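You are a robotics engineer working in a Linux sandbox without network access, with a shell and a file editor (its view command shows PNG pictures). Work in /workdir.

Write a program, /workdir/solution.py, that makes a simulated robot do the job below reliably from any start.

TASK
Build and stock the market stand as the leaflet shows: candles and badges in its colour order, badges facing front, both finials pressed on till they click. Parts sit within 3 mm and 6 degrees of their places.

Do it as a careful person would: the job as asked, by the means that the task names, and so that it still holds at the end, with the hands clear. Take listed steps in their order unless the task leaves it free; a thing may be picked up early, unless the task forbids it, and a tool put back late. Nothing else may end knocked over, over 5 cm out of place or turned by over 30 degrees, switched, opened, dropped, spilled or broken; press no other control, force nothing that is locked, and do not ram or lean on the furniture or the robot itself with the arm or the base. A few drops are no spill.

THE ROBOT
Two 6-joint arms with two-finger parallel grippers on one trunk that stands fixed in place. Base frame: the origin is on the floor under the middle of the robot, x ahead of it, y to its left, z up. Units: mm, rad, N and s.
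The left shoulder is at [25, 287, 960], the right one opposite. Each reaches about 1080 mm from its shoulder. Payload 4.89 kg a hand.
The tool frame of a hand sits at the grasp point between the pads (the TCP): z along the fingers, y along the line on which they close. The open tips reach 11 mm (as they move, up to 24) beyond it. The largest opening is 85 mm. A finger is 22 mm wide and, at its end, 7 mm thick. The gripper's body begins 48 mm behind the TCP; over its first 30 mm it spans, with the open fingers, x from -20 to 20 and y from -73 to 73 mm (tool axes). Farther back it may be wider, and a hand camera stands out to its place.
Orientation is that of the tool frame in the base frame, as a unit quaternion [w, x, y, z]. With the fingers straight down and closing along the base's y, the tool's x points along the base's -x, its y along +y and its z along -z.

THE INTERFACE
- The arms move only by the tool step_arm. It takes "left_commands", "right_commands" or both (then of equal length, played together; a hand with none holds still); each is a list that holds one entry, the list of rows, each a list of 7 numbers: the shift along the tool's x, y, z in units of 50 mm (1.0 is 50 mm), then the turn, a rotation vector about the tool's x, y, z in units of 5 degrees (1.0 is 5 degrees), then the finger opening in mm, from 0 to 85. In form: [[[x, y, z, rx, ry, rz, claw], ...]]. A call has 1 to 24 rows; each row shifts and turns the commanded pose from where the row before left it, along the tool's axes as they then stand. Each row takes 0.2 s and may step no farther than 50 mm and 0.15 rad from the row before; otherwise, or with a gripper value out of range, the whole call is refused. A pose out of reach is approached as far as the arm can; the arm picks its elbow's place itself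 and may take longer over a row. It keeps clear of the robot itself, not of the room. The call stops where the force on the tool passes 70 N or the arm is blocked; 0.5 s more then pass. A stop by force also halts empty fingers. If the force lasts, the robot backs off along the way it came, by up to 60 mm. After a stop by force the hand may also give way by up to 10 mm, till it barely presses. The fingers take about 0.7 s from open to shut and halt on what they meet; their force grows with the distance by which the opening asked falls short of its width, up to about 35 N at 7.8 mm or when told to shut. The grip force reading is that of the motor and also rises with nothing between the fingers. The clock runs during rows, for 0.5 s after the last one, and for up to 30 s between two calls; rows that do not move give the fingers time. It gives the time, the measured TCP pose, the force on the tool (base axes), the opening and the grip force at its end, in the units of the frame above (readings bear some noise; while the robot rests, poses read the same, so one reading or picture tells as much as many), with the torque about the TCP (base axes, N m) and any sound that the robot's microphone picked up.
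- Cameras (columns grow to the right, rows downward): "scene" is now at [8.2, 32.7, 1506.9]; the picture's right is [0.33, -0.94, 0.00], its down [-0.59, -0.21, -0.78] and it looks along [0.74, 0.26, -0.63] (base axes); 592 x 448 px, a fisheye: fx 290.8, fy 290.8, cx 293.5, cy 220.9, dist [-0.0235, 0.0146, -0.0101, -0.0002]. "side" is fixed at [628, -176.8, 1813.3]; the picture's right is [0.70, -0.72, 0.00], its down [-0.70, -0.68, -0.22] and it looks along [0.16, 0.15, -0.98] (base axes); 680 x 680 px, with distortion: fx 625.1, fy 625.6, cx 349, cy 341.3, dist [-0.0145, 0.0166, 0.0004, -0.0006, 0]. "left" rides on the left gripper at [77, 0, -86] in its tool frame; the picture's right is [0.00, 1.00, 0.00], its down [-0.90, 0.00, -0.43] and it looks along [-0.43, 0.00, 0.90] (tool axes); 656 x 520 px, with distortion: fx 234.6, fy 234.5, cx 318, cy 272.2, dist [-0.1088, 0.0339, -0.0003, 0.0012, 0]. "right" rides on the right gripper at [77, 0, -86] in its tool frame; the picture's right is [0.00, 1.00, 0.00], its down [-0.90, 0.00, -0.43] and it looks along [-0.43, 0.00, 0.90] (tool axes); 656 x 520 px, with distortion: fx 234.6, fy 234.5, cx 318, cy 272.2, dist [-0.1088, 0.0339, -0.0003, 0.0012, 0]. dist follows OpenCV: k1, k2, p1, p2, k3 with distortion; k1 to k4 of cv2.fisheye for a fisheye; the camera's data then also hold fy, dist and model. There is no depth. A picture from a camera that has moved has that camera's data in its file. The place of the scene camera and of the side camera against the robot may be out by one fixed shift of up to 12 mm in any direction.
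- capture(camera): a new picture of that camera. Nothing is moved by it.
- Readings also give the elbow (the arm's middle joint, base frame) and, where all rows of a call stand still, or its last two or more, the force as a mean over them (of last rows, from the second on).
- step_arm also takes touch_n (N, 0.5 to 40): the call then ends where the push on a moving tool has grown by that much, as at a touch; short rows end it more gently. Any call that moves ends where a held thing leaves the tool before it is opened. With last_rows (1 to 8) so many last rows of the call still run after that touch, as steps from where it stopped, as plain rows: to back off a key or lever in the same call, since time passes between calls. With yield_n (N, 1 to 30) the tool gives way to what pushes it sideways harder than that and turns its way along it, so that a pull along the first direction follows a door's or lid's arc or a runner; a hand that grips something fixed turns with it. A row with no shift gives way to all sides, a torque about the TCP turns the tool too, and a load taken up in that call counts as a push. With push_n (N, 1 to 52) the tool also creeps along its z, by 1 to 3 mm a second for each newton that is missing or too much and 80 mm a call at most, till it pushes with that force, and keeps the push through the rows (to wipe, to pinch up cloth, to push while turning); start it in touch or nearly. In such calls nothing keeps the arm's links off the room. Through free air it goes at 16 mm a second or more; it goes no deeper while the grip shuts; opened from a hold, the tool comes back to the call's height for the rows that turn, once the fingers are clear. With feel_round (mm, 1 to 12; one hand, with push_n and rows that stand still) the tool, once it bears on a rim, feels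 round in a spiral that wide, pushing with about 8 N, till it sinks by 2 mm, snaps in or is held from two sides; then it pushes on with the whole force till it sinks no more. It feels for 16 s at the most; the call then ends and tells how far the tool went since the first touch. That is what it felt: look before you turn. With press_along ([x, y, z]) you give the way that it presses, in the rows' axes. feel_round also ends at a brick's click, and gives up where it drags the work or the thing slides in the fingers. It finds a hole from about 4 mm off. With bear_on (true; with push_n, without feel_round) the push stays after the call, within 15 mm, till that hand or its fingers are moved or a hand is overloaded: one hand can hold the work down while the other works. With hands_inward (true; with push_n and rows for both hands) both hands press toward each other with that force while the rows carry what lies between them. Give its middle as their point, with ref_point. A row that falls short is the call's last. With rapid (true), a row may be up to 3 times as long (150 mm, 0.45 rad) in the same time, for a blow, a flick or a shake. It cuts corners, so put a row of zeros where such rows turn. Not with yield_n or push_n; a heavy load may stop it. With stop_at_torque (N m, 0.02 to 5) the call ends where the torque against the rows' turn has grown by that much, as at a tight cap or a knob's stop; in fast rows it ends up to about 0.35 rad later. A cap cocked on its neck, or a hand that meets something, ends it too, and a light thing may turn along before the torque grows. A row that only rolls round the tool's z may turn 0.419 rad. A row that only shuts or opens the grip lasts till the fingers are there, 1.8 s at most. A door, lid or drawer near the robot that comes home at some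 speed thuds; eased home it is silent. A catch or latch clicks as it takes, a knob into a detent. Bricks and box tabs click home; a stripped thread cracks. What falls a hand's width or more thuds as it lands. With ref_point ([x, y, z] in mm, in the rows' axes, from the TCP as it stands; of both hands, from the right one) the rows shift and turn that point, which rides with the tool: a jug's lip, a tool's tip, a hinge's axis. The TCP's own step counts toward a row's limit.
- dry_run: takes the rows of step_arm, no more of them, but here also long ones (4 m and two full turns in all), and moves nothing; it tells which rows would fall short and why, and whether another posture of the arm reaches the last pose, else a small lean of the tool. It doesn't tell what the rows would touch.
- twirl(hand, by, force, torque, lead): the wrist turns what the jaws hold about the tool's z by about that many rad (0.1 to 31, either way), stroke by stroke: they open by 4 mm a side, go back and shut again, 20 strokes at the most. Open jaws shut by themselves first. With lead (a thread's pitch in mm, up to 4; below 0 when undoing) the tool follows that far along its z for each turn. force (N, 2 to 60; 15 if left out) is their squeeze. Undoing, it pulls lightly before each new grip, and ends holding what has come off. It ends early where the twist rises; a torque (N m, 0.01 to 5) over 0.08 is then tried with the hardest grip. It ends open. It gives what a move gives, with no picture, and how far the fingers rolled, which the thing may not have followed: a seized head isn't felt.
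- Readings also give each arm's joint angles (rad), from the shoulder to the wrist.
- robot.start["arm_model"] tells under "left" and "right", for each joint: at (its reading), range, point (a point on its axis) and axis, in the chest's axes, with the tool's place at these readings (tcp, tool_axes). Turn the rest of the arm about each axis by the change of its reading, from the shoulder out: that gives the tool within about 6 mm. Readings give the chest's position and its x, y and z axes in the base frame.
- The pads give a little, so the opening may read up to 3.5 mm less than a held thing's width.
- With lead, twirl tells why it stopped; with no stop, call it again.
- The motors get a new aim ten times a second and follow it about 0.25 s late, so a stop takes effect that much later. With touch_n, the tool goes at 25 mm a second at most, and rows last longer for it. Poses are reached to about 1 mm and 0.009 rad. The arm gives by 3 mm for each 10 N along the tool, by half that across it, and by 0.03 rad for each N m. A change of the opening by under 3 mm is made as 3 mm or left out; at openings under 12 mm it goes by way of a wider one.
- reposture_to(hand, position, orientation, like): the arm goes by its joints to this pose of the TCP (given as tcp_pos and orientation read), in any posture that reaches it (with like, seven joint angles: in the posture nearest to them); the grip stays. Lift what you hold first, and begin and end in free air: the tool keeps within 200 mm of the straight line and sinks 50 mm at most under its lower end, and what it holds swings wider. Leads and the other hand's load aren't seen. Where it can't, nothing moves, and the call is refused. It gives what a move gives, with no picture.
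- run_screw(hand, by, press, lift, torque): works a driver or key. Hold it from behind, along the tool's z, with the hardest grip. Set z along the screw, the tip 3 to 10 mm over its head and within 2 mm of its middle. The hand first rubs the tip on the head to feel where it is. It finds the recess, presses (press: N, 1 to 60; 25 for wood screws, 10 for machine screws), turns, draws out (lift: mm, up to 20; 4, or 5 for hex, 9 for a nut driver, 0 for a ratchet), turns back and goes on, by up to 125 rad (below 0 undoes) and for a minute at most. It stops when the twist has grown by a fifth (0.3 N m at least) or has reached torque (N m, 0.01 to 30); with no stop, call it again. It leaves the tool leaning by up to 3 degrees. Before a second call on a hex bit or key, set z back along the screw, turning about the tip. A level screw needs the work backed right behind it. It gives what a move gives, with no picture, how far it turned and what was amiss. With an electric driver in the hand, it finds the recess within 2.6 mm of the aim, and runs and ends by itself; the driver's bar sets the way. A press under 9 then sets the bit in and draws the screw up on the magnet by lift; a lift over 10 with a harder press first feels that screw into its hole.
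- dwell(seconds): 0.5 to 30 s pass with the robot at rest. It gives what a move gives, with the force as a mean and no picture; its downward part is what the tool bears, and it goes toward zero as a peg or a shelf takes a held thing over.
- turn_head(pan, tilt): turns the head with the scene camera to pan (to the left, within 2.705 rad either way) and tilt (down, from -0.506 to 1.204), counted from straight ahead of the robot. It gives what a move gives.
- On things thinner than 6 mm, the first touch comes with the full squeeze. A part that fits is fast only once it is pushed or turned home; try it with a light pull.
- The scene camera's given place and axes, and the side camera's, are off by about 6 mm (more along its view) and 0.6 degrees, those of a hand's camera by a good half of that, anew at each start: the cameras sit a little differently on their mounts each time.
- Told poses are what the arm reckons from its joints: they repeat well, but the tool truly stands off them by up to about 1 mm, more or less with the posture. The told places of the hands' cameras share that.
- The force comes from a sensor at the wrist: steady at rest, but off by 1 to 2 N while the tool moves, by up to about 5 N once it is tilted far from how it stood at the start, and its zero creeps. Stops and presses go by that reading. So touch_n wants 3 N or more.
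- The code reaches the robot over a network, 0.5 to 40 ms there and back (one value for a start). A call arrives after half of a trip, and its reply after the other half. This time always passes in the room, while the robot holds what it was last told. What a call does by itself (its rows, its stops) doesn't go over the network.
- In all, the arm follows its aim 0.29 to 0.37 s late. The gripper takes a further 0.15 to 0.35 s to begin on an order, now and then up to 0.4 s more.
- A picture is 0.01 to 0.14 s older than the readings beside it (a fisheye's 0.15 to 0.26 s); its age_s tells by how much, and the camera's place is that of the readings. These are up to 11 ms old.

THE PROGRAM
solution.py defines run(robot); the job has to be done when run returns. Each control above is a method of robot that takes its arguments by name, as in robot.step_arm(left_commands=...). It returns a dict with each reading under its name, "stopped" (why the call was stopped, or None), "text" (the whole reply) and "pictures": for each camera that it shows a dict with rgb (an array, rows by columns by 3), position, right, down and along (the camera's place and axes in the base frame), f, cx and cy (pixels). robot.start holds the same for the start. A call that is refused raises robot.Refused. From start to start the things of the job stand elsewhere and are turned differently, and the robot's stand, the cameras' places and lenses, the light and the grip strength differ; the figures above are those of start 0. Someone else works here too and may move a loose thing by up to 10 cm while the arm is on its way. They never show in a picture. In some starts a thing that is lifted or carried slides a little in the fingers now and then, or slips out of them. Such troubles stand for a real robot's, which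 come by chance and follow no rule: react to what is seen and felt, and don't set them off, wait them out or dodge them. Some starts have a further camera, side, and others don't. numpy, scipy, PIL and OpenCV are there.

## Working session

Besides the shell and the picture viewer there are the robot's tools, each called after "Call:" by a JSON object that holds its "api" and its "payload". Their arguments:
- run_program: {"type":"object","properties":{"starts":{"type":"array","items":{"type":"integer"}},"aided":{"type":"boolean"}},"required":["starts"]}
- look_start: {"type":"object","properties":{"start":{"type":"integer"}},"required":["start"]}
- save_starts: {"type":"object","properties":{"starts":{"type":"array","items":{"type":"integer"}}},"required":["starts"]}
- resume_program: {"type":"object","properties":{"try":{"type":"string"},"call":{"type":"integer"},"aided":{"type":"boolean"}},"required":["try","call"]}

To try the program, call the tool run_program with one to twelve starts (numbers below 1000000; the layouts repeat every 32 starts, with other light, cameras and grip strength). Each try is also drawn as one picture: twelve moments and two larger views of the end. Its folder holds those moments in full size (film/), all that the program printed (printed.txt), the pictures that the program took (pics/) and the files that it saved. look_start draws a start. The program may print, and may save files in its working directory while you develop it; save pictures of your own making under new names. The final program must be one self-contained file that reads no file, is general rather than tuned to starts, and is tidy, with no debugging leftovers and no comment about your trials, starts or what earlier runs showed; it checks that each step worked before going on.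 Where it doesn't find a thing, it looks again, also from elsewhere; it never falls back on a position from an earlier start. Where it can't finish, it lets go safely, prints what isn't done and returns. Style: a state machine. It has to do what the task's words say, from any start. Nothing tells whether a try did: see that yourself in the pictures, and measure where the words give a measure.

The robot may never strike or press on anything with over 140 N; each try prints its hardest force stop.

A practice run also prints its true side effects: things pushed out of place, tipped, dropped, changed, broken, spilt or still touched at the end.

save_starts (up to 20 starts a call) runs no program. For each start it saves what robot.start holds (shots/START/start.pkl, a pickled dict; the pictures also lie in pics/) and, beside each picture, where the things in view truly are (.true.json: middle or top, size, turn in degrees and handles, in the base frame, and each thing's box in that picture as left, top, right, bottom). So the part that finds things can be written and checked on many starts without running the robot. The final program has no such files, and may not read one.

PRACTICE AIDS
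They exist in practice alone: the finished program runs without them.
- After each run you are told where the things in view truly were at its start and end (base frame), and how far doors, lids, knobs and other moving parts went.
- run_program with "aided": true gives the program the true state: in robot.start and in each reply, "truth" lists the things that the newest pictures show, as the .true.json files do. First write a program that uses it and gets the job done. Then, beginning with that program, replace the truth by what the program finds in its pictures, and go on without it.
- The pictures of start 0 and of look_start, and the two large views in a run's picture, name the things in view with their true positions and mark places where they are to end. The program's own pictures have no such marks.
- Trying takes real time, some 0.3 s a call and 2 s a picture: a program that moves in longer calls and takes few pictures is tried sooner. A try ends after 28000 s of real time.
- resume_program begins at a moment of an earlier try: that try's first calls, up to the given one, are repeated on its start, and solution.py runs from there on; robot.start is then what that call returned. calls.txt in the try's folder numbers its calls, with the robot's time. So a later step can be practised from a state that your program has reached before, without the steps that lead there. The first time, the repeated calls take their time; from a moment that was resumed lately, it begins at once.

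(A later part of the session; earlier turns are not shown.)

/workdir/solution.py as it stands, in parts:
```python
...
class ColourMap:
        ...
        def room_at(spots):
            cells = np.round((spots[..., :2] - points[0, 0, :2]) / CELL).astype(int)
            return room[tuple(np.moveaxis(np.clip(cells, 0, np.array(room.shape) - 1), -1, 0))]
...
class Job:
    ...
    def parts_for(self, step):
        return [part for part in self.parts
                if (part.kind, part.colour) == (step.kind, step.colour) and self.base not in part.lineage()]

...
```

```bash
cd /workdir; cat dev/lib.py; cat dev/t_cover.py; cat /tmp/t5.py; cat /tmp/t6.py; cat dev/replay.py; cat dev/ov.py
```

```text
import glob,pickle,sys,os,json,time
def source(skip=()): return ''.join(open(f).read() for f in sorted(glob.glob('/workdir/src/*.py')) if os.path.basename(f)[0] not in skip)
exec(compile(source(),'src','exec'))
np.set_printoptions(suppress=True,precision=2,linewidth=200)
class FakeRobot:
    def __init__(s,n): s.start=pickle.load(open(f'/workdir/shots/{n%32}/start.pkl','rb'))
def truth(n):
    th={}
    for f in glob.glob(f'/workdir/shots/{n%32}/pics/*.true.json'):
        for t in json.load(open(f))['things']: th[(t['name'],tuple(t['centre']))]=t
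    return [th[k] for k in sorted(th)]
def draw(v,things,k=2,allt=None):
    im=cv2.resize(np.clip(v.rgb[:,:,::-1],0,255).astype(np.uint8),None,fx=k,fy=k,interpolation=cv2.INTER_CUBIC)
    for m in matches_of([v],things,allt or things,2):
        e,w,loc=m.errors()
        for p,ee in zip(v.lens(loc),e):
            c=(0,255,0) if abs(ee)<.5 else (0,200,255) if abs(ee)<1.2 else (0,0,255)
            cv2.circle(im,tuple(np.round(((p+.5)*k-.5)*8).astype(int)),7,c,-1,cv2.LINE_AA,3)
    return im
def grid(ims,c,name='/workdir/v/a.png'):
    ims=list(ims)
    while len(ims)%c: ims.append(ims[0]*0)
    cv2.imwrite(name,np.vstack([np.hstack(ims[i:i+c]) for i in range(0,len(ims),c)]))
def P(x,y,z,yaw=0): return shift(x,y,z)@turn(EZ,yaw)
class R0:
    def __init__(s,st): s.start=st
SURV=[1,5,6,9,12,15,17,21,26,27,28,30]
def survey(n):
    st,sh=pickle.load(open(f'/workdir/runs/007_start{n}/shots.pkl','rb')); r=R0(st)
    H={k:Hand(r,k) for k in('left','right')}
    return H,[View(H[s['cam']],s,s['opening']) for s in sh]
KIND={'stall stand base':('base','wood'),'badge shelf':('badge shelf','teal'),'candle shelf':('candle shelf','pink'),'stall sign':('sign','cream')}
def true_things(n):
    out={}
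    for t in truth(n):
        if t['name'] in KIND:
            k,c=KIND[t['name']]; x,y,z=t['centre']; T=P(x,y,z-t['size'][2]/2,t['yaw'])
            if k=='base': T=T@shift(0,1,0)
            out[k]=Thing(k,c,T); out[k].tilt=t['tilt']
    c=np.array([t['centre'] for t in truth(n) if t['name']=='stall candle']); yaw=[t['yaw'] for t in truth(n) if t['name']=='stall candle'][0]
    out['tray']=Thing('tray','wood',P(*c.mean(0)[:2],740,yaw)@shift(0,55,0))
    return out

exec(open('/workdir/dev/tail.py').read()); OFFLINE=1
_REC={}
def record(run):
    if run not in _REC: _REC[run]=load_record(run)
    return _REC[run]
def cases(run):
    if not os.path.exists(f'/workdir/runs/{run}/cases.pkl'): os.system(f'python /workdir/dev/cases.py {run}')
    return pickle.load(open(f'/workdir/runs/{run}/cases.pkl','rb'))
class Case:
    def __init__(s,run,c,after=False):
        if isinstance(c,int): c=[x for x in cases(run) if x['call']==c][0]
        rec=record(run); s.c=c; s.hands={n:Hand(R0(rec[0]),n) for n in('left','right')}
        for n,(m,g,t) in c['hands'].items(): h=s.hands[n]; h.mount,h.gain,h.tool=m.copy(),g.copy(),t.copy()
        s.things=[Thing(k,col,(c['after'][i] if after else T).copy()) for i,(k,col,T,*_) in enumerate(c['things'])]
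        for t,(_,_,_,p,h,pv) in zip(s.things,c['things']): t.parent=None if p is None else s.things[p]; t.holder=s.hands.get(h); t.pivot=pv
        s.free={s.things[i]:v for i,v in c['free'].items()}; s.part=None if c['part'] is None else s.things[c['part']]
        s.views=[]
        for call,n,op,w in c['views']:
            v=View(s.hands[n],unpack(rec[call])['pictures'][n],op); v.wobble=w.copy(); s.views.append(v)
        s.view=s.views[-1]; s.base=s.things[0]
    def fit(s): fit(s.views,s.free,s.things,*s.c['args'],**s.c['kw']); return s
def crop(v,things,allt,point,r=80,k=4,dots=True):
    u=v.pixels(np.array([point]))[0]; im=draw(v,things if dots else [],k,allt)
    x,y=np.clip(u[0],r,656-r)*k,np.clip(u[1],r,520-r)*k
    return im[int(y-r*k):int(y-r*k)+2*r*k,int(x-r*k):int(x-r*k)+2*r*k]
# planning coverage for fallen parts: t_cover.py RUN KIND N
exec(open('/workdir/dev/lib.py').read()); OFFLINE=0; log=lambda *a,**k:None
import copyreg
def world(run,index):
    """a Job of the current source in the state of RUN just before step index"""
    key=f'/tmp/w_{run}.pkl'
    if not os.path.exists(key):
        G={'__name__':'sol'}; exec(compile(open(f'/workdir/runs/{run}/solution.py').read(),'sol','exec'),G)
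        G['OFFLINE']=1; G['log']=lambda *a,**k:None; G['print']=lambda *a,**k:None
        J=G['Job']; job=J(G['Recorder'](None,G['load_record'](run)))
        def stop(s): raise SystemError
        J.choose=stop
        try: job.run()
        except SystemError: pass
        g=level_grid(*WORK_AREA,CELL,TABLE_Z); T=job.things
        b0=G['ColourMap'](job.views,job.things); 
        pickle.dump(([(t.kind,t.colour,t.pose,T.index(t.parent) if t.parent else None,job.tray_places.get(t)) for t in T],job.room_at(g)),open(key,'wb'))
    ts,room=pickle.load(open(key,'rb')); r=R0(load_record(run)[0] if 0 else unpack(pickle.load(open(f'/workdir/runs/{run}/record.pkl','rb')))); r.Refused=KeyError
    J=Job(r); J.things=[Thing(k,c,T) for k,c,T,_,_ in ts]; J.tray_places={}
    for t,(_,_,T,p,tp) in zip(J.things,ts):
        if p is not None: t.parent=J.things[p]; t.home=T
        if tp is not None: J.tray_places[t]=tp
    J.base,J.tray,J.leaflet=J.things[:3]; J.parts=J.things[3:]
    J.room_at=lambda s: room[tuple(np.moveaxis(np.clip(np.round((np.asarray(s)[...,:2]-(WORK_AREA[0][0],WORK_AREA[1][0]))/CELL).astype(int),0,np.array(room.shape)-1),-1,0))]
    J.steps=leaflet_steps(J.base,'blue orange purple green'.split(),'yellow purple green red'.split())
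    for s in J.steps[:index]:
        s.part=J.parts_for(s)[0]; s.part.seat(s.seat(),s.carrier())
    return J
IDX={'side':(1,),'badge':(4,5,6,7),'candle':(8,9,10,11),'post':(13,),'finial':(16,)}
def fallen(J,rng):
    step=next(s for s in J.steps if not s.part); part=J.parts_for(step)[0]; m=part.middle()
    obs=obstacles_of([t for t in J.things if t is not part],table=False)
    while True:
        st=turn(EY,90) if part.shape.rounds else turn(EX,rng.choice([-90,90]))
        st=turn(EZ,rng.uniform(0,360))@st; c=carry(st,part.shape.corners); xy=m[:2]+rng.normal(0,60,2)
        for z in (740,756):
            T=pose((*xy,z)-np.r_[carry(st,part.shape.middle)[:2],c[:,2].min()])@st
            ontray=(np.abs(carry(inverse(J.tray.pose),(*xy,z))[:2])<(115,140)).all()
            if xy[0]>600 and gaps([(shift(z=.1)@T,part.shape.boxes)],obs).min()>0 and ontray==(z>750):
                part.lay(T); return part
if __name__=='__main__':
    rng=np.random.default_rng(1)
    for kind in sys.argv[2].split(','):
        out=[]
        for run in sys.argv[1].split(','):
            for _ in range(int(sys.argv[3])):
                J=world('013_start'+run,int(rng.choice(IDX[kind]))); part=fallen(J,rng); t=time.time(); T=part.world()
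                face='' if part.shape.rounds else 'U' if T[2,1]<0 else 'D'
                try:
                    nx=J.choose(); p=J.plan
                    if nx==J.nudge: raise Trouble
                    how='turn' if J.goal is not None else J.step.root.kind
                    a=T@p.pick_turn@p.grip.pose; b=(J.goal if J.goal is not None else J.step.seat())@p.seat_turn@p.grip.pose
                    how+=f"({p.grip.width},{180-lean_of(a):.0f}>{180-lean_of(b):.0f},c{p.cost:.0f})"
                except Trouble: n=plan_nudge(part,J.hands,J.things,((560,1280),(-600,600))); how=f'NUDGE{n[2][:2].round()}' if n else f'NONE{part.middle().round()}'
                out.append(f"{face}{how}{time.time()-t:.0f}s")
        print(kind,' '.join(out),flush=True)
exec(open('/workdir/dev/replay.py').read()); OFFLINE=int(sys.argv[1])
for a in sys.argv[2:]:
    run,c=a.split(':'); hands,things,views,part=replay(run,int(c),'seek_part'); t=time.time()
    area=ColourMap(views,things).table_area()
    P0=poses_by_colour(views,part,things,area)[0]
    print(run,part,np.array(area).ravel().round(),'colour',carry(P0,part.shape.middle),P0[:3,2],seek_part(views,part,things,area),part.middle(),round(lean_of(part.world())),edge_count(views,[part],things),round(time.time()-t,1))
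exec(open('/workdir/dev/replay.py').read()); OFFLINE=int(sys.argv[1]); ims=[]
for a in sys.argv[2:]:
    run,c=a.split(':'); hands,things,views,part=replay(run,int(c),'seek_part')
    print(seek_part(views,part,things,around(part.middle(),120)),part.middle(),lean_of(part.world()),edge_count(views,[part],things))
    for v in views[-3:]:
        c=v.pixels(part.middle()); w=45; Z=4
        x0,y0=int(np.clip(c[0]-w,0,656-2*w)),int(np.clip(c[1]-w,0,520-2*w))
        ims.append(draw(v,[part],Z,things)[y0*Z:(y0+2*w)*Z,x0*Z:(x0+2*w)*Z])
grid(ims,3)
# replay RUN with its own solution up to a call; hand over the state as objects of the current source
exec(open('/workdir/dev/lib.py').read()); exec(open('/workdir/dev/tail.py').read()); OFFLINE=1
def replay(run,upto,stop_in=None):
    """state when old code first calls stop_in (global function name) at or after call upto; returns job,args"""
    key=f'/tmp/rp_{run}_{upto}_{stop_in}.pkl'
    if not os.path.exists(key):
        G={'__name__':'sol'}; exec(compile(open(f'/workdir/runs/{run}/solution.py').read(),'sol','exec'),G)
        G['OFFLINE']=1; G['log']=lambda *a,**k:None; G['print']=lambda *a,**k:None
        V=G['View']; init=V.__init__
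        def vinit(s,*a): init(s,*a); s.call=G['CLOCK']['calls']
        V.__init__=vinit
        job=G['DropJob' if G.get('DROPS') else 'Job'](G['Recorder'](None,G['load_record'](run))); f=G[stop_in]; got=[]
        def spy(views,*a,**k):
            if G['CLOCK']['calls']>=upto: got.append((views,a)); raise SystemError('here')
            return f(views,*a,**k)
        G[stop_in]=spy
        try: job.run()
        except SystemError as e: pass
        views,a=got[0]; T=job.things
        pickle.dump(dict(things=[(t.kind,t.colour,t.pose,T.index(t.parent) if t.parent else None,t.holder.name if t.holder else None,t.pivot,t.play,t.home) for t in T],
            part=T.index(a[0]) if a and a[0] in T else None,views=[(v.call,v.hand.name,v.opening,v.wobble) for v in views],
            hands={h.name:(h.mount,h.gain,h.tool) for h in job.hands}),open(key,'wb'))
    c=pickle.load(open(key,'rb')); rec=load_record(run)
    hands={n:Hand(R0(rec[0]),n) for n in('left','right')}
    for n,(m,g,t) in c['hands'].items(): h=hands[n]; h.mount,h.gain,h.tool=m,g,t
    things=[Thing(k,col,T) for k,col,T,*_ in c['things']]
    for t,(_,_,_,p,h,pv,pl,hm) in zip(things,c['things']): t.parent=None if p is None else things[p]; t.holder=hands.get(h); t.pivot,t.play,t.home=pv,pl,hm
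    views=[]
    for call,n,op,w in c['views']:
        v=View(hands[n],unpack(rec[call])['pictures'][n],op); v.wobble=w; views.append(v)
    return hands,things,views,None if c['part'] is None else things[c['part']]
# ov.py RUN CALL [CALL..]: replay the run with its own code; overlay of the held part (and what is near) after the captures
import sys,cv2,numpy as np
run=sys.argv[1]; calls=[int(c) for c in sys.argv[2:]]
G={'__name__':'sol'}; exec(compile(open(f'/workdir/runs/{run}/solution.py').read(),'sol','exec'),G)
G['OFFLINE']=1; G['log']=lambda *a,**k:None; G['print']=lambda *a,**k:None
V=G['View']; init=V.__init__; last=[]
def vinit(s,*a): init(s,*a); s.call=G['CLOCK']['calls']; last.append(s)
V.__init__=vinit
R=G['Recorder'](None,G['load_record'](run)); job=G['DropJob' if G.get('DROPS') else 'Job'](R)
ims=[]; H=G['Hand']; send=H.send; todo=list(calls)
def hsend(s,*a,**k):
    v=last[-1] if last else None
    if v is not None and todo and v.call>=todo[0]:
        todo.pop(0); part=job.plan.part if job.plan else job.lost or job.step.part
        c=v.pixels(G['carry'](part.world(v),part.shape.middle)); Z=4; w=75
        x0,y0=int(np.clip(c[0]-w,0,656-2*w)),int(np.clip(c[1]-w,0,520-2*w))
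        im=cv2.resize(np.uint8(np.clip(v.rgb,0,255))[y0:y0+2*w,x0:x0+2*w,::-1],None,fx=Z,fy=Z,interpolation=cv2.INTER_CUBIC)
        for t in job.things:
            for u in G['visible_edges'](v,t,job.things)[1]:
                cv2.circle(im,(int((u[0]-x0+.5)*Z),int((u[1]-y0+.5)*Z)),1,(0,255,255) if t is part else (0,0,255),-1)
        cv2.putText(im,f'{run}:{v.call}',(5,18),0,.6,(0,0,255),2); ims.append(im)
        if not todo: raise SystemError
    return send(s,*a,**k)
H.send=hsend
try: job.run()
except SystemError as e: print(e)
n=2 if len(ims)<=4 else 3
while len(ims)%n: ims.append(ims[0]*0)
cv2.imwrite('/workdir/v/a.png',np.vstack([np.hstack(ims[i:i+n]) for i in range(0,len(ims),n)]))
```

```bash
cd /workdir; python dev/dl.py badge,post 015_start152 015_start153 015_start154 015_start155 015_start156 015_start157 | cut -c1-900
```

```text
=== 015_start152
214 blue badge; found [763.3 -192.1 758] [1 -0.1 0] [0 0 -1]; 239==right [90 106 0] 11.6 [820 72 741]; ag [0.7 0.2 2.3]; g 36.1 [-0.2 0.7 3.1]; at [819.6 100.1 743.3]; 268==left [90 42 0] 8.8 base; ag [-1.7 -0.4 3]; g 36.1 [0.1 -0.3 1.2]; gauge; verify
317 orange badge; found [752.4 -306.7 759.4] [1 -0.1 0] [0 0 -1]; 344==right [90 106 0] 9.9 [674 -404.2 741]; ag [0.7 -0.2 2.6]; g 36.1 [-0.7 0.1 3.7]; at [660.5 -380.4 743.8]; 373==right [90 42 0] 10.3 tray; ag [-2.2 -0.6 2.4]; g 36.1 [0.5 2 1.1]; gauge; gauge; gauge; gauge; T:the part does not go in; gauge; verify; 500==right [180 8 0] 0.2 base; ag [-0.3 -0.4 -0.3]; g 5.7 [0.2 0.6 0]; gauge; verify
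548 purple badge; found [767.9 -133.1 758.3] [1 -0.1 0] [0 0 -1]; 572==right [90 82 0] 10.2 [674 -404.2 741]; ag [-0.2 0 2.7]; g 36.1 [-0.6 1.5 3.1]; at [659.6 -380.3 742.6]; 601==right [90 42 0] 11.0 tray; ag [-1.5 0.3 2.2]; g 36.1 [0.2 0.5 1.6]; gauge; gauge; gauge; gauge; T:the part does not go in; gauge; gauge; gauge; gauge; T:the part does not go in; gauge; verify; 828==right [180 8 0] 0.2 base; ag [-0.3 0.1 -0.1]; g 5.7 [1.2 0 -0.3]; gauge; verify
869 green badge; found [758.2 -283.8 758.1] [0.5 -0.9 0] [0 0 -1]; 897 nudge right [0 5 0] [-21.2 21.2 0] [0.9 -0.2 0.5] [1.3 1.2 0.8]; T:nogrip; found [758.1 -283.6 758] [0.5 -0.9 0] [0 0 -1]; 923 nudge right [0 5 0] [-21.2 21.2 0] [0 0.4 0.8] [0.7 0.5 0.5]; T:nogrip; at [758 -283.6 757.1]; 942 nudge right [0 5 0] [-21.2 21.2 0] [-0.9 0.3 1.6] [0.7 0.9 0.6]; T:nogrip; found [757.8 -283.4 758] [0.5 -0.9 0] [0 0 -1]; 967 nudge right [0 5 0] [-21.2 21.2 0] [0 -0.1 0.8] [1 0.2 0.5]; T:nogrip; at [757.8 -283.3 756.8]; 986 nudge right [0 5 0] [-30 0 0] [0.4 -0.1 2] [1.7 1 0.2]; T:nogrip; at [757.7 -283.2 757.3]; 1005 nudge right [0 5 0] [-30 0 0] [-0.5 0 1.5] [1.3 1 0.9]; T:nogrip; at [757.9 -283.1 757.3]; 1024 nudge right [0 5 0] [-30 0 0] [0 -0.3 1.4] [-0.1 1.4 2.6]; T:nogrip; at [757.5 -283.2 757.5]; 1042 nudge right [0 5 0] [-21.2 21.2 0] [0.8 0 1.3] [2 0.6 0.8]; T:nogrip; found [757.2 -2
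1300 amber post; found [977 -148.9 805.3] [0 0 1] [0.1 -1 0]; 1330==right [0 24 0] 0.5 base; ag [-0.2 0.7 -0.6]; g 14.1 [0.2 0.3 -0.2]; gauge; verify
=== 015_start153
183 blue badge; found [742.3 -96.9 759.7] [0.9 -0.5 0] [0 0 -1]; T:nogrip; at [742.3 -96.6 760.2]; T:nogrip; at [742.4 -96.7 760.4]; T:nogrip; at [742.6 -96.7 760.4]; T:nogrip; at [742.4 -96.7 760.3]; T:nogrip; at [742.6 -96.8 760.4]; T:nogrip; at [742.6 -96.7 760.4]; T:nogrip; at [742.3 -96.8 760.2]; T:nogrip; at [742.3 -96.9 760.5]; T:nogrip; SKIP
320 orange badge; found [730.9 -293.2 760.4] [1 0.1 0] [0 0 -1]; 346==right [90 98 0] 9.5 [675.8 -366 741]; ag [0.3 0 3.4]; g 36.0 [-0.8 0.6 3.3]; at [699.8 -379.8 744]; 376==right [90 42 0] 8.5 base; ag [-2.5 -0.1 2]; g 36.0 [-1 -0.1 3.5]; gauge; verify
432 purple badge; found [690.4 -90.9 760.3] [-1 0.2 -0.1] [0.1 0 -1]; 456==right [166 0 -90] 11.6 [675.8 -366 741]; ag [-1 -0.1 4.1]; g 56.1 [-0.1 0.5 3.9]; at [700.7 -380.9 744]; 486==right [90 42 0] 9.9 tray; ag [-2.4 -0.3 1.9]; g 36.0 [-0.7 0 2.7]; gauge; verify; 523==right [180 8 0] 0.2 base; ag [0.2 0 -0.5]; g 5.7 [-0.1 -0.3 -0.1]; gauge; verify
561 green badge; found [736.6 -233.5 760.4] [1 0 0] [0 0 -1]; 587==right [90 114 0] 8.9 [675.8 -366 741]; ag [1.7 0.5 2.5]; g 36.0 [-0.6 -0.2 4.2]; at [699.6 -379.8 744.8]; 616==right [90 42 0] 8.6 tray; ag [-2.3 0.1 1.6]; g 29.7 [1.2 -2.6 7.4]; T:noclose; at [702 -377.1 744.4]; 640==right [90 41 0] 9.0 tray; ag [-2.6 -0.3 2.2]; g 36.0 [0.1 -2.3 2.8]; T:slip@bring; found [803.8 -364.6 743.6] [0.9 0.4 0] [0 0 1]; 689 nudge right [-15 0 0] [-4.6 -11.1 0] [0.5 -0.1 -1.3] [0.7 0 1.3]; T:nogrip; at [803.3 -365.9 743.3]; 709 nudge right [-15 0 0] [8.5 -8.5 0] [0.4 0 -1.1] [1.2 -0.5 1.4]; T:nogrip; at [804.2 -366.7 742.9]; 728 nudge right [-15 0 0] [8.5 -8.5 0] [-0.2 -0.6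 -5] [1.3 -0.2 -0.2]; T:nogrip; found [757.7 -393.4 743.1] [1 0.3 0] [0 0 1]; 754 nudge right [-15 0 0] [11.1 4.6 0] [-0.2 0.4 -0.6] [1.4 -0.1 0.5]; T:nogrip; at [759.8 -392.6 742.6]; 772 nudge right [-15 0 0] [11.1 4.6 0] [0.9
1064 amber post; found [946.1 -174.8 807.5] [0 0 1] [-0.6 -0.8 0]; 1093==right [0 24 0] 0.6 base; ag [-1 -0.6 0.1]; g 14.1 [0.1 0 0.1]; gauge; verify; 1122==right [0 16 0] 0.4 base; ag [-0.4 0 -0.4]; g 14.1 [0.2 -0.1 0.1]; gauge; verify
=== 015_start154
177 blue badge; found [822.2 -230.8 759.4] [1 0 0] [0 0 -1]; 206==right [90 106 0] 9.8 [726 -395.8 741]; ag [0.9 0.1 2.9]; g 36.0 [-0.5 -0.9 4]; at [739.9 -419.7 743.1]; 235==right [90 42 0] 8.8 base; ag [-1.4 0.1 1.6]; g 36.0 [-0.2 0.1 3]; gauge; verify
283 orange badge; found [813.3 -100.5 798.6] [-1 -0.1 0] [0.1 -1 0.3]; T:nogrip; found [1020.1 -232.1 816] [0 0 -1] [0.5 0.9 0]; T:nogrip; found [818.9 -346.9 759.6] [-1 0 0] [0 0 -1]; 379==right [-90 -90 0] 9.5 [726 -395.8 741]; ag [-0.2 0.2 3.2]; g 30.4 [-2 2.2 7.3]; T:noclose; at [819 -348.8 759.7]; 405==right [-90 -90 0] 9.4 [726 -395.8 741]; ag [-0.1 0.1 3.2]; g 30.4 [-0.9 2 8.7]; T:noclose; at [818.7 -350.9 759.6]; 429==right [-90 -90 0] 9.4 [726 -395.8 741]; ag [0.1 0 2.9]; 439 FORCE; g 0.0 [2.7 0 2.5]; T:noclose; at [818.4 -351.9 759.6]; 453==right [-90 -90 0] 9.3 [726 -395.8 741]; ag [-0.3 0.2 2.9]; g 30.4 [-0.9 0.8 7.7]; T:noclose; at [817.9 -353.9 759.8]; 482==right [-90 -90 0] 9.3 [726 -395.8 741]; ag [0.2 0.7 3.1]; g 30.4 [0.4 1.7 7.8]; T:noclose; at [817.4 -356.2 759.8]; 507==right [-90 -90 0] 9.2 [726 -395.8 741]; ag [0.2 0.8 3.3]; g 30.4 [-2.3 2 9.4]; T:noclose; at [817.1
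561 purple badge; found [823.8 -172.3 759.6] [1 0 0] [0 0 -1]; 589 nudge right [30 15 0] [-24 0 0] [0.6 -0.5 1.3] [0.3 0.2 1.8]; T:nogrip; at [823.7 -172.2 759.4]; 607 nudge right [30 15 0] [-24 0 0] [0.1 -0.6 1.4] [0.2 -0.1 1.4]; T:nogrip; at [823.9 -172.1 759.2]; 625 nudge right [30 15 0] [-22.2 9.2 0] [0.3 -0.2 1.8] [0.2 0 1.8]; T:nogrip; at [823.8 -172.2 759.5]; 644 nudge right [30 15 0] [-24 0 0] [0 0 1.2] [0.1 0.3 1.3]; T:nogrip; at [824 -172.2 759.3]; 668 nudge right [30 15 0] [-22.2 9.2 0] [0.1 0 1.6] [0.4 0.1 2.1]; T:nogrip; at [823.9 -172.1 759.3]; 686 nudge right [30 15 0] [-24 0 0] [-0.1 0.7 1.6] [0.4 0 1]; T:nogrip; at [824 -172.2 759.5]; 704 nudge right [30 15 0] [-22.2 9.2 0] [-0.3 0 1] [0.1 0.2 1.8]; T:nogrip; at [823.9 -172.1 759.3]; 727 nudge right [30 15 0] [-22.2 9.2 0] [-0.8 -0.9 1.1] [0.5 0 1.6]; T:nogrip; at [823.9 -172.1 759.5]; 745 nudge right [30 15 0] [-22.2 9.
758 green badge; found [820.6 -287.9 759.4] [1 0 0] [0 0 -1]; 782==right [90 114 0] 9.4 [726 -395.8 741]; ag [0.8 0.4 2.7]; g 36.0 [-0.2 -0.1 1.8]; at [739.7 -420.5 743.5]; 810==right [90 42 0] 9.0 base; ag [-1.5 0.2 2]; g 36.0 [0.5 0 3.2]; T:slip@bring; found [746.8 -29.1 811.2] [0.3 1 0] [0 0 -1]; 856==right [0 0 90] 10.3 [726 -395.8 741]; ag [0 -0.1 3.7]; g 56.0 [-0.3 0 4.4]; at [739.3 -419.3 743.7]; 885==right [90 42 0] 8.7 base; ag [-1.3 -0.1 1]; g 35.6 [0.1 -0.1 2.5]; gauge; verify
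1132 amber post; found [974.9 -294.2 748.1] [-1 0 0.2] [0 -1 0]; 1156==right [0 32 0] 1.1 base; ag [0.5 0.2 0.2]; g 14.0 [0.3 -0.4 0]; gauge; verify; T:nogrip; at [974.9 -295 747.3]; found [958.6 -294.3 750.7] [1 0 0.1] [0 1 0]; 1209 nudge right [0 5 0] [-4.6 -11.1 0] [0 0.3 0] [0.3 0.2 1.7]; T:nogrip; found [966.5 -294.6 751.6] [1 0 0.1] [0 1 0]; 1234 nudge right [0 5 0] [-4.6 -11.1 0] [0 0 -1.2] [0.3 0.1 1.6]; T:nogrip; at [967.2 -296.5 750.4]; found [984 -348.1 755.2] [-1 0 0] [0 -1 0]; 1260 nudge right [0 10 0] [0 -60 0] [-0.6 0.1 -3.5] [0.3 -0.4 3.4]; T:nogrip; found [957.8 -377.9 751.5] [1 -0.1 0.1] [0.1 1 0]; 1286 nudge right [0 5 0] [0 -60 0] [0.6 0.3 -1.2] [0.7 0.1 1.4]; T:nogrip; found [960 -323.4 752.3] [1 -0.1 0.2] [0.1 1 0]; 1312 nudge right [0 5 0] [0 -12 0] [-0.4 -0.1 -1.6] [0.4 0.1 1.5]; T:nogrip; at [962.9 -324.6 751.9]; found [962.8 -324.5 750.4] [1 -0.1 0.2] [0.1 1 0];
=== 015_start155
188 blue badge; found [744.2 -180.5 759.1] [1 0 0] [0 0 -1]; 213==right [90 106 0] 11.0 [672 -380 741]; ag [0.8 -0.7 2.4]; g 36.0 [-0.5 0.3 2.6]; at [699.4 -379.6 743.3]; 242==right [90 42 0] 14.1 tray; ag [-1.6 -0.4 1.9]; g 36.0 [-0.9 -0.4 2.5]; gauge; gauge; verify; 299==right [180 8 0] 0.2 base; ag [-0.1 -0.1 -0.5]; g 5.6 [0.1 0.5 -0.2]; gauge; verify
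335 orange badge; found [744 -295.9 759.9] [1 0 0] [0 0 -1]; 365 nudge right [0 0 0] [-22.2 -9.2 0] [0.2 0.6 -1.6] [-0.3 0 0.2]; T:nogrip; at [742.7 -296.6 759.5]; 381==right [90 106 0] 9.2 [672 -380 741]; ag [0.9 -0.5 2.5]; g 36.0 [-1.4 2.6 4]; at [700.8 -379.5 743.7]; 411==right [0 0 90] 9.2 [684.2 -34 741]; ag [0.9 -0.7 3.9]; g 56.0 [-2.9 -0.3 6.3]; at [660.5 -19.4 743.8]; 440==right [90 34 0] 11.0 tray; ag [-2 0.2 1.6]; g 36.0 [-1 0.2 2.8]; gauge; gauge; gauge; gauge; gauge; gauge; T:the part does not go in; gauge; verify; 595==right [180 8 0] 0.2 base; ag [0.8 0 0.3]; g 5.6 [-0.2 -0.1 0]; gauge; verify
635 purple badge; found [744.7 -113.5 759] [1 -0.1 0] [0 0 -1]; 660==left [90 90 0] 11.6 [874 115.8 741]; ag [-0.1 0.2 2.3]; g 30.4 [0.1 1.6 8.1]; T:noclose; at [744.4 -115.6 758.9]; 691==left [90 90 0] 11.7 [874 115.8 741]; ag [-0.2 0.3 2]; 704 FORCE; g 0.0 [0.1 -0.8 4.5]; T:noclose; at [743.2 -126.2 758.6]; 721==left [90 90 0] 12.6 [874 115.8 741]; ag [0.2 -0.1 2.6]; 734 FORCE; g 4.0 [-0.2 2.4 7.5]; T:noclose; found [739.9 -145.8 759.3] [1 -0.2 0] [0 0 -1]; 759==left [90 90 0] 12.4 [874 115.8 741]; ag [0.3 -0.2 2.5]; g 29.6 [-3.8 0.3 7.9]; T:noclose; at [738.9 -161.1 758.7]; 789==left [90 90 0] 13.2 [874 115.8 741]; ag [0.4 0.3 2.3]; g 30.4 [-0.6 0.3 6.5]; T:noclose; at [738.8 -163.8 758.6]; 818==left [90 90 0] 13.1 [874 115.8 741]; ag [0 -0.6 2.6]; g 30.4 [-2.5 3 8.1]; T:noclose; at [739.1 -165.3 758.9]; 848==left [90 90 0] 13.7 [874 115.8 741]; ag [-0.4 0.6 2.3]; g 24.8 [-0.2 -1.8 6.
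934 green badge; found [740.3 -55.3 742.3] [1 0.1 0] [0 0 1]; 962 nudge right [75 5 0] [-60 0 0] [0.3 0.3 0.5] [-0.6 -1.2 1.8]; T:nogrip; found [739.7 -54.7 742.4] [1 0.1 0] [0 0 1]; 988 nudge right [75 5 0] [-60 0 0] [-0.2 -0.1 0.4] [-0.2 -1.1 1.1]; T:nogrip; found [736 -53 741.8] [1 0.1 0] [0 0 1]; 1015 nudge right [75 5 0] [-48 0 0] [-0.5 0.7 1.1] [-0.3 -0.9 0.6]; T:nogrip; found [733.4 -52.6 741.7] [1 0.1 0] [0 0 1]; 1041 nudge right [75 5 0] [-42 0 0] [0 -0.2 1.2] [0.7 0.2 0.5]; T:nogrip; at [729.2 -51.9 742.2]; 1059 nudge right [75 5 0] [-36 0 0] [0.5 -0.4 0.5] [-1.1 -0.3 0.4]; T:nogrip; at [726 -51 741.7]; 1079 nudge right [60 0 0] [-30 0 0] [-0.4 -0.3 0.1] [-0.8 0 0.8]; T:nogrip; at [722.9 -50.5 741.5]; 1093==right [-90 130 0] 10.6 [672 -380 745]; ag [2.4 0.1 3.3]; g 36.0 [0.2 -0.3 0.2]; at [701 -380.6 742.5]; 1121==right [-90 58 0] 6.4 base; ag [0.3 0.1 -0.3]; g 36.0 [0.1 0 0.2]
3181 amber post; found [953.5 -179.2 807] [0 0 1] [0.6 -0.8 0]; 3212==right [0 16 0] 0.2 base; ag [-0.5 -0.2 -1]; g 14.0 [0.5 0.2 0.8]; gauge; verify; 3245==right [0 24 0] 0.4 base; ag [0.4 0.7 -0.4]; g 14.0 [-0.8 0 -0.6]; gauge; verify
=== 015_start156
198 blue badge; found [784.8 -186.9 758.9] [0.3 1 0] [0 0 -1]; 226==left [-24 0 90] 12.6 [700 392 741]; ag [1.5 -0.1 3]; g 55.9 [-1.7 0.6 5.2]; T:slip@set_down; found [758.1 49.3 810.9] [0.1 1 0] [0 0 -1]; 265==left [0 0 90] 9.4 [700 392 741]; ag [0.2 0.2 3.8]; g 55.6 [-0.7 0.7 6]; at [699.4 420.1 742.9]; 294==left [90 42 0] 11.8 tray; ag [-1 0.3 1.8]; g 30.0 [2.1 0.9 7.6]; T:noclose; at [695.8 420.3 742.5]; 317==left [90 42 0] 11.7 tray; ag [-1.8 0.6 1.3]; g 36.0 [0.3 -0.2 2.1]; T:slip@show; found [704 451.4 742.9] [0.8 0.6 0] [0 0 1]; 351==left [-90 50 0] 5.1 base; ag [-0.1 0.3 0.3]; g 36.0 [-0.1 0 0.5]; gauge; gauge; gauge; gauge; gauge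; verify
469 orange badge; found [786.7 -343.5 759.7] [1 0 0] [0 0 -1]; 493==right [90 82 0] 10.1 [860 8 741]; ag [-0.9 -0.3 2.8]; g 36.0 [2.4 -0.2 1.9]; at [860.8 -20.4 743.9]; 520==right [90 50 0] 10.7 tray; ag [-1.8 0.4 2.6]; g 36.0 [-0.2 1.6 2]; gauge; verify; 566==right [180 8 0] 0.4 base; ag [0.8 0.2 -0.1]; g 5.5 [-0.2 0 0.2]; gauge; verify
604 purple badge; found [786.5 -167.6 759.4] [1 0 0] [0 0 -1]; 629==right [90 82 0] 11.3 [860 -48 741]; ag [-0.2 0.5 2.8]; g 36.0 [0.8 0.2 3.8]; at [860.1 -21 742.9]; 658==left [90 42 0] 10.6 tray; ag [-1.4 0.2 1.8]; g 36.0 [0.6 -0.6 1.8]; gauge; gauge; verify; 720==right [180 8 0] 0.4 base; ag [0.7 -1 0.2]; g 5.5 [-0.2 0.3 0.1]; gauge; verify
761 green badge; found [786.5 -284.4 759.3] [1 0 0] [0 0 -1]; 784==right [90 106 0] 9.9 [860 -48 741]; ag [0.7 0.6 2.4]; g 35.5 [0 0.4 3.3]; at [860.2 -20.8 743.2]; 812==left [90 41 0] 9.5 tray; ag [-1.7 0 1]; g 36.0 [0.6 0.3 2.2]; T:slip@show; found [843.6 41.2 743] [0.4 0.9 0] [0 0 1]; 853==left [-90 83 0] 6.8 [860 128 745]; ag [-0.7 -0.3 -0.9]; g 36.0 [0.2 0 0.3]; T:slip@set_down; at [848.8 72.8 742.6]; 880==left [-90 91 0] 5.8 [860 128 745]; ag [-0.2 -0.5 -0.4]; g 36.0 [0.4 -0.8 0.3]; at [860.2 100.9 742.6]; 903==right [-90 42 0] 6.8 tray; ag [0.3 0.3 -0.2]; g 36.0 [-0.1 0.1 0.6]; gauge; verify; T:nogrip; T:nogrip; T:nogrip; T:nogrip; T:nogrip; SKIP
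1151 amber post; found [995.6 -224.7 808.1] [0 0 1] [0.1 -1 0]; 1183==right [0 24 0] 0.5 base; ag [-0.4 0.4 -0.2]; g 13.9 [-0.2 -0.1 -0.2]; gauge; verify; 1211==right [0 24 0] 0.7 base; ag [-0.1 -0.6 -0.5]; g 13.9 [-0.3 -0.2 0.1]; gauge; verify
=== 015_start157
182 blue badge; found [790.2 -279 759.3] [1 0 0] [0 0 -1]; 206==right [90 90 0] 10.0 [686 -435.8 741]; ag [0.3 0.1 3.4]; g 30.7 [-1.8 3.4 7.1]; T:noclose; at [789.9 -281 759.2]; 231==right [90 90 0] 10.0 [686 -435.8 741]; ag [0.2 0.5 3.5]; g 30.3 [-2 2.5 8.3]; T:noclose; at [789.4 -282 758.9]; 256==right [90 90 0] 10.1 [686 -435.8 741]; ag [-0.4 0.1 2.8]; g 30.3 [-1.9 1.8 8.6]; T:noclose; at [789.2 -284.8 758.7]; 281==right [90 90 0] 10.0 [686 -435.8 741]; ag [-0.1 -0.5 3.4]; g 30.3 [-3 1.2 8.7]; T:noclose; at [788.7 -287.2 759]; 307==right [90 90 0] 9.9 [686 -435.8 741]; ag [-0.3 -0.4 3.4]; g 30.3 [-1.1 -0.7 6.9]; T:noclose; at [788.4 -289.5 758.9]; 331==right [90 90 0] 9.9 [686 -435.8 741]; ag [0.7 -0.1 3.4]; g 30.3 [-1.5 3.1 7.8]; T:noclose; at [788.8 -292.4 759]; 356==right [90 90 0] 9.9 [686 -435.8 741]; ag [-0.4 0.2 2.9]; 366 FORCE; g 0.0 [1.3 1.8 3.7]; T:noclose; at [788.8 -292.9 
430 orange badge; found [788.2 -355.3 760.7] [1 -0.1 -0.2] [0.2 0 1]; 457 nudge right [0 0 0] [0 12 0] [0.5 0.3 -0.5] [0.2 -0.3 0.3]; T:nogrip; at [788.5 -355.2 761.1]; 477 nudge right [0 0 0] [0 12 0] [-0.4 0.2 -1.7] [-0.4 -0.4 0.8]; T:nogrip; at [788.9 -355.2 760.7]; 497 nudge right [0 5 0] [0 12 0] [0.4 0 -1.9] [0.5 -0.4 1]; T:nogrip; at [789.1 -355.4 761]; 515 nudge right [0 5 0] [0 12 0] [-0.3 -0.2 -2.2] [0.2 -0.5 1.6]; T:nogrip; at [788.9 -355.3 760.9]; 533 nudge right [0 5 0] [0 12 0] [0 -0.7 -2.1] [0 -0.8 1.2]; T:nogrip; at [789 -355.3 761]; 551 nudge right [0 5 0] [0 12 0] [0.5 -1 -2.3] [0.5 0.1 1.5]; T:nogrip; at [789 -355.4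 761]; 571 nudge right [0 5 0] [0 12 0] [0.3 0 -2.2] [-0.1 -0.4 1.5]; T:nogrip; at [789.1 -355.4 760.5]; 590 nudge right [0 5 0] [0 12 0] [0.4 -0.5 -1.8] [0.3 -0.6 1.2]; T:nogrip; at [789.2 -355.6 760.3]; 608 nudge right [0 5 0] [0 12 0] [-0.2 -0.3 -1.6] [-0
622 purple badge; found [773.2 -168.9 778.6] [0.2 0.5 0.8] [1 -0.1 -0.1]; 645==right [180 49 0] 1.4 base; ag [0 0.3 -0.9]; g 5.5 [0.4 0.4 -0.3]; at [705.9 -441.3 734.4]; found [708.1 -436.5 742.3] [0.9 -0.5 0] [0 0 1]; 691 nudge right [0 0 0] [-6.9 -16.6 0] [-0.3 0.3 -0.4] [0.4 -0.5 0.9]; T:nogrip; at [707.9 -439.9 742.1]; 709 nudge right [0 0 0] [-12.7 -12.7 0] [-0.2 -0.3 0] [-0.8 -0.4 2]; T:nogrip; at [706.5 -441.5 742.3]; 728 nudge right [-15 0 0] [-4.6 -11.1 0] [-0.1 -0.1 -0.3] [-0.3 -0.6 -0.1]; T:nogrip; at [705.8 -443.5 742.5]; 748 nudge right [-15 0 0] [-8.5 -8.5 0] [-0.5 0.2 -0.4] [0 -0.7 0.6]; T:nogrip; at [705.2 -444.3 742.5]; 768 nudge right [-15 0 0] [-8.5 -8.5 0] [0.9 0.1 -0.5] [-0.5 -1.2 0.8]; T:nogrip; at [704.5 -445 742.6]; 788 nudge right [-15 0 0] [-11.1 -4.6 0] [0.3 0.1 -0.5] [-0.9 -0.8 1.7]; T:nogrip; at [704 -445.1 742.5]; 808 nudge right [-15 0 0] [-11.1 -4.6 0] [0 
840 green badge; found [780.6 -335.6 764.4] [1 0 0] [0 -0.3 -1]; 867 nudge right [0 0 0] [-60 0 0] [0.3 -0.2 -2.8] [-0.7 -0.5 3.8]; T:nogrip; found [714.7 -334.1 753.3] [0.9 -0.1 0.4] [0.4 0 -0.9]; 889==right [90 44 0] 3.3 base; ag [0.6 -0.1 -0.9]; g 35.9 [-1.8 -1.6 2.6]; gauge; verify
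1127 amber post; found [1000.4 -289.1 806.5] [0 0 1] [0 -1 0]; 1160==right [0 24 0] 0.4 base; ag [0.2 0 0.1]; g 14.1 [0.4 0.2 -0.1]; T:slip@bring; found [877.5 -9.1 753.6] [-0.5 0.9 0.1] [-0.9 -0.5 0]; 1196==right [0 24 0] 0.6 base; ag [0.1 0 -0.4]; g 14.1 [0.2 -0.3 -0.1]; gauge; verify; 1226==right [180 -123 0] 3.1 [795 -468.2 747]; ag [-0.3 0.2 0.3]; g 13.7 [0 0.2 0.7]; at [739.5 -499.7 745.1]; 1253==right [180 -50 0] 3.7 base; T:the post is not where it was; at [739.7 -499.7 745.3]; 1278 nudge right [-15 0 0] [11.1 4.6 0] [0.2 -0.6 1.1] [-0.1 -0.3 0.9]; T:nogrip; at [741.3 -499 743.2]; 1296 nudge right [-15 0 0] [12 0 0] [0.1 -0.7 3.1] [0.2 -0.9 0.8]; T:nogrip; at [740.4 -499.4 745.3]; 1311==right [180 -50 0] 3.5 base; T:the post is not where it was; at [740.2 -499.6 745.2]; 1331==right [180 -50 0] 3.4 base; T:the post is not where it was; at [740.3 -499.3 745.2]; 1351==right [180 -51
```

```bash
cd /workdir; ls v; cat dev/leaf0.py | head -30; cat dev/t_leaf.py | head -30; ls runs/016_start158 runs/016_start158/pics | head -30
```

```text
a.png
b.png
c.png
cal0.pkl
sheet0.png
sheet1.png
sheet2.png
sheet3.png
import sys; sys.path.insert(0,'dev')
from rect import *
d=pickle.load(open('shots/0/start.pkl','rb')); p=d['pictures']['side']
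def ray(p,uv):
    K=np.array([[p['f'],0,p['cx']],[0,p['fy'],p['cy']],[0,0,1]]); n=cv2.undistortPoints(np.array([[uv]],float),K,np.array(p['dist']))[0,0]
    return n[0]*p['right']+n[1]*p['down']+p['along']
def onz(p,uv,z): r=ray(p,uv); return p['position']+r*(z-p['position'][2])/r[2]
a,b=onz(p,(367,152),741),onz(p,(559,271),741); u=(b-a)/np.linalg.norm(b-a)
r=ray(p,(668,133)); c=p['position']+r*((b-p['position'])@u)/(r@u)
print(a,b,np.linalg.norm(b-a),c,np.linalg.norm(c-b),np.degrees(np.arccos((c-b)[2]/np.linalg.norm(c-b))))
sh=pickle.load(open('runs/004_start0/shots.pkl','rb'))
n=np.cross([0,0,1],u)
ims=[]
for lean in (25,):
    v=np.array([0,0,1])*np.cos(np.radians(lean))+n*np.sin(np.radians(lean))
    s5=pickle.load(open('runs/005_start0/shots.pkl','rb'))
    for s in (p,sh[21],sh[22],s5[21]): ims.append(rect(s,(a+b)/2,u,v,(-210,210),(-20,340),2.2,grid=0))
cv2.imwrite('v/a.png',np.vstack([np.hstack(ims[:2]),np.hstack(ims[2:])]))
exec(open('/workdir/dev/lib.py').read())
ims=[]
for n in SURV:
    H,V=survey(n); T=true_things(n); B=T['base']
    fit([V[i] for i in(0,2,3,4,5)],{B:ON_TABLE},[B],(12,8,4,2,2),calibrate=True)
    vs=[V[1],V[6]]
    pl=ColourMap(vs).places(SHAPES['leaflet'].marks,shift(z=740),np.arange(-140,-40,3.),2)
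    L=Thing('leaflet','cream',pl[0][1]); p0=L.pose.copy()
    fit(vs,{L:(8,8,.3,.3,.05,4)},[L],(14,8,4,2))
    print(n,round(pl[0][0],2),round(pl[1][0],2),L.pose[:3,3],round(yaw_of(L.pose),1),twist_between(p0,L.pose)[:2],round(agreement(vs,[L],[L]),2))
    X,Y=np.meshgrid(np.arange(-220,220,.5),np.arange(110,-15,-.5)); p=carry(L.pose@SHEET,np.stack([X,Y,X*0],-1))
    im=np.clip(V[6].colours(V[6].pixels(p)),0,255)[:,:,::-1].astype(np.uint8).copy()
    for x in range(-200,201,20): im[:,(x+220)*2][::4]=(255,0,0)
    for y in range(0,101,20): im[(110-y)*2][::4]=(255,0,0)
    ims.append(im)
grid(ims[:4],2)
runs/016_start158:
calls.txt
film
film.png
pics
printed.txt
solution.py

runs/016_start158/pics:
000_left.json
000_left.png
000_right.json
000_right.png
000_scene.json
000_scene.png
000_side.json
000_side.png
006_right.json
006_right.png
009_right.json
009_right.png
013_right.json
013_right.png
016_right.json
016_right.png
019_right.json
019_right.png
023_right.json
023_right.png
026_right.json
```

```bash
cd /workdir; python -c "
import cv2
im=cv2.imread('runs/016_start158/pics/000_side.png'); print(im.shape)
cv2.imwrite('v/a.png',cv2.resize(im,None,fx=1.6,fy=1.6,interpolation=cv2.INTER_CUBIC))"
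```

```text
(680, 680, 3)
```

View /workdir/v/a.png

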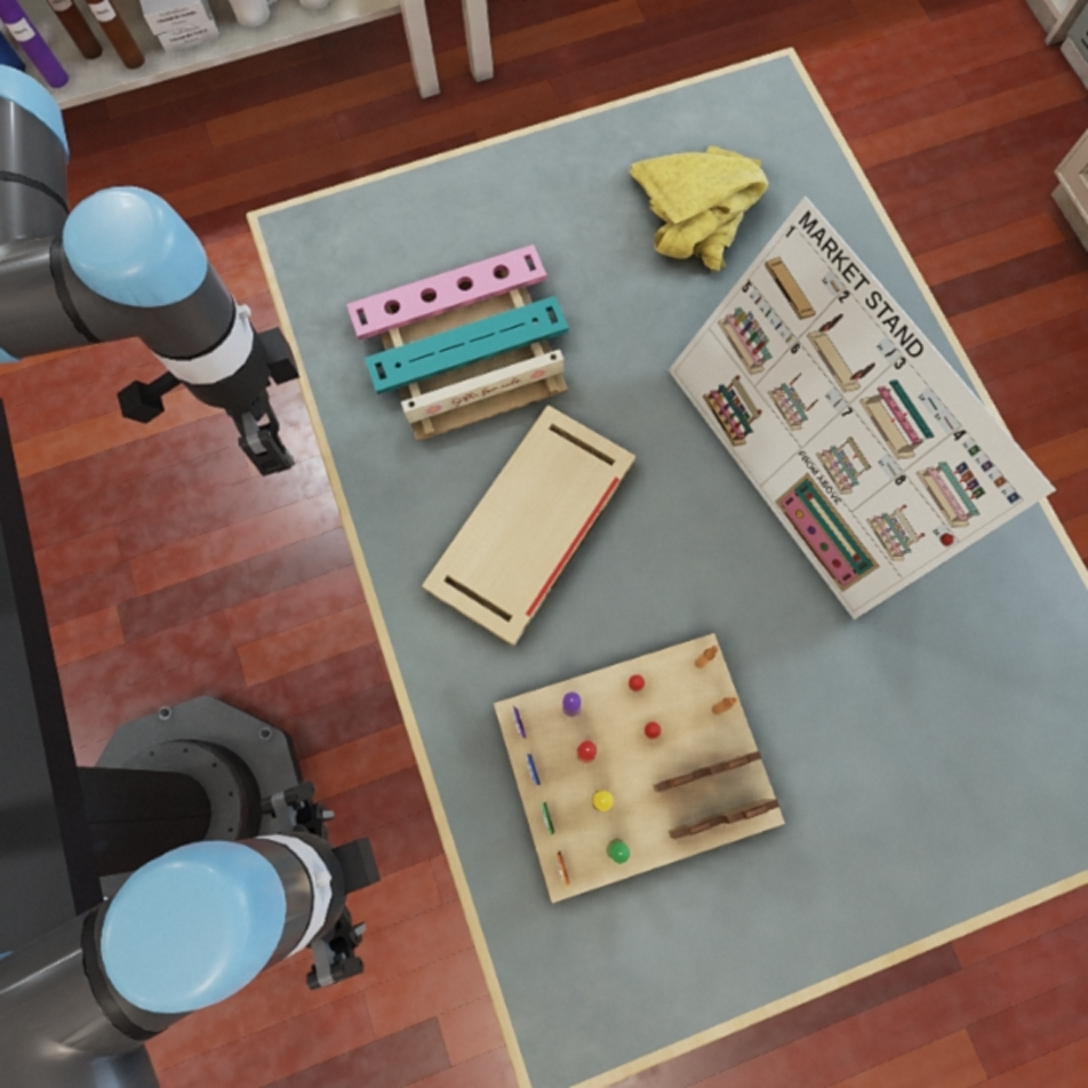

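```bash
cd /workdir; mkdir -p dev/st; cat > dev/states.py <<'EOF'
# states.py RUN...: replay runs with their own code; dump the world at each choose that has a loose part, and at each seek_part
import sys,pickle,os,numpy as np
for run in sys.argv[1:]:
    if os.path.exists(f'/workdir/dev/st/{run}.pkl'): continue
    G={'__name__':'sol'}; exec(compile(open(f'/workdir/runs/{run}/solution.py').read(),'sol','exec'),G)
    G['OFFLINE']=1; G['log']=lambda *a,**k:None; G['print']=lambda *a,**k:None
    V=G['View']; init=V.__init__
    def vinit(s,*a): init(s,*a); s.call=G['CLOCK']['calls']
    V.__init__=vinit
    J=G['Job']; job=G['DropJob' if G.get('DROPS') else 'Job'](G['Recorder'](None,G['load_record'](run))); out=[]
    def dump(what,part,views=()):
        T=job.things
        out.append(dict(what=what,call=G['CLOCK']['calls'],part=T.index(part),
            things=[(t.kind,t.colour,t.pose,T.index(t.parent) if t.parent else None,t.holder.name if t.holder else None,t.pivot,t.play,t.home,job.tray_places.get(t)) for t in T],
            steps=[(str(s),s.place,T.index(s.part) if s.part else None) for s in job.steps],area=getattr(job,'area',None),
            views=[(v.call,v.hand.name,v.opening,v.wobble) for v in views],hands={h.name:(h.mount,h.gain,h.tool) for h in job.hands}))
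    ch=J.choose
    def choose(s):
        if G['CLOCK']['calls']>1500: raise SystemError
        step=next((t for t in s.steps if not t.part),None)
        loose=[p for p in s.parts_for(step) if not p.parent] if step else []
        if loose or (step and s.mishaps and s.parts_for(step)): dump('choose',(loose or s.parts_for(step))[0])
        return ch(s)
    J.choose=choose; sp=G['seek_part']
    def seek(views,part,*a): dump('seek',part,views); return sp(views,part,*a)
    G['seek_part']=seek
    try: job.run()
    except SystemError as e: pass
    pickle.dump((out,job.room_at(G['level_grid'](*G['WORK_AREA'],G['CELL'],740.))),open(f'/workdir/dev/st/{run}.pkl','wb')); print(run,len(out),G['CLOCK'],flush=True)
EOF
export OMP_NUM_THREADS=1 OPENBLAS_NUM_THREADS=1
(nohup python dev/states.py 015_start152 015_start154 015_start156 > /tmp/st1.txt 2>&1 &) ; (nohup python dev/states.py 015_start153 015_start157 015_start155 > /tmp/st2.txt 2>&1 &) ; sleep 560; cat /tmp/st1.txt /tmp/st2.txt
```

```text
015_start152 44 {'calls': 1403, 't': 2138.2, 'pics': 290}
015_start153 48 {'calls': 1198, 't': 1907.8, 'pics': 289}
```

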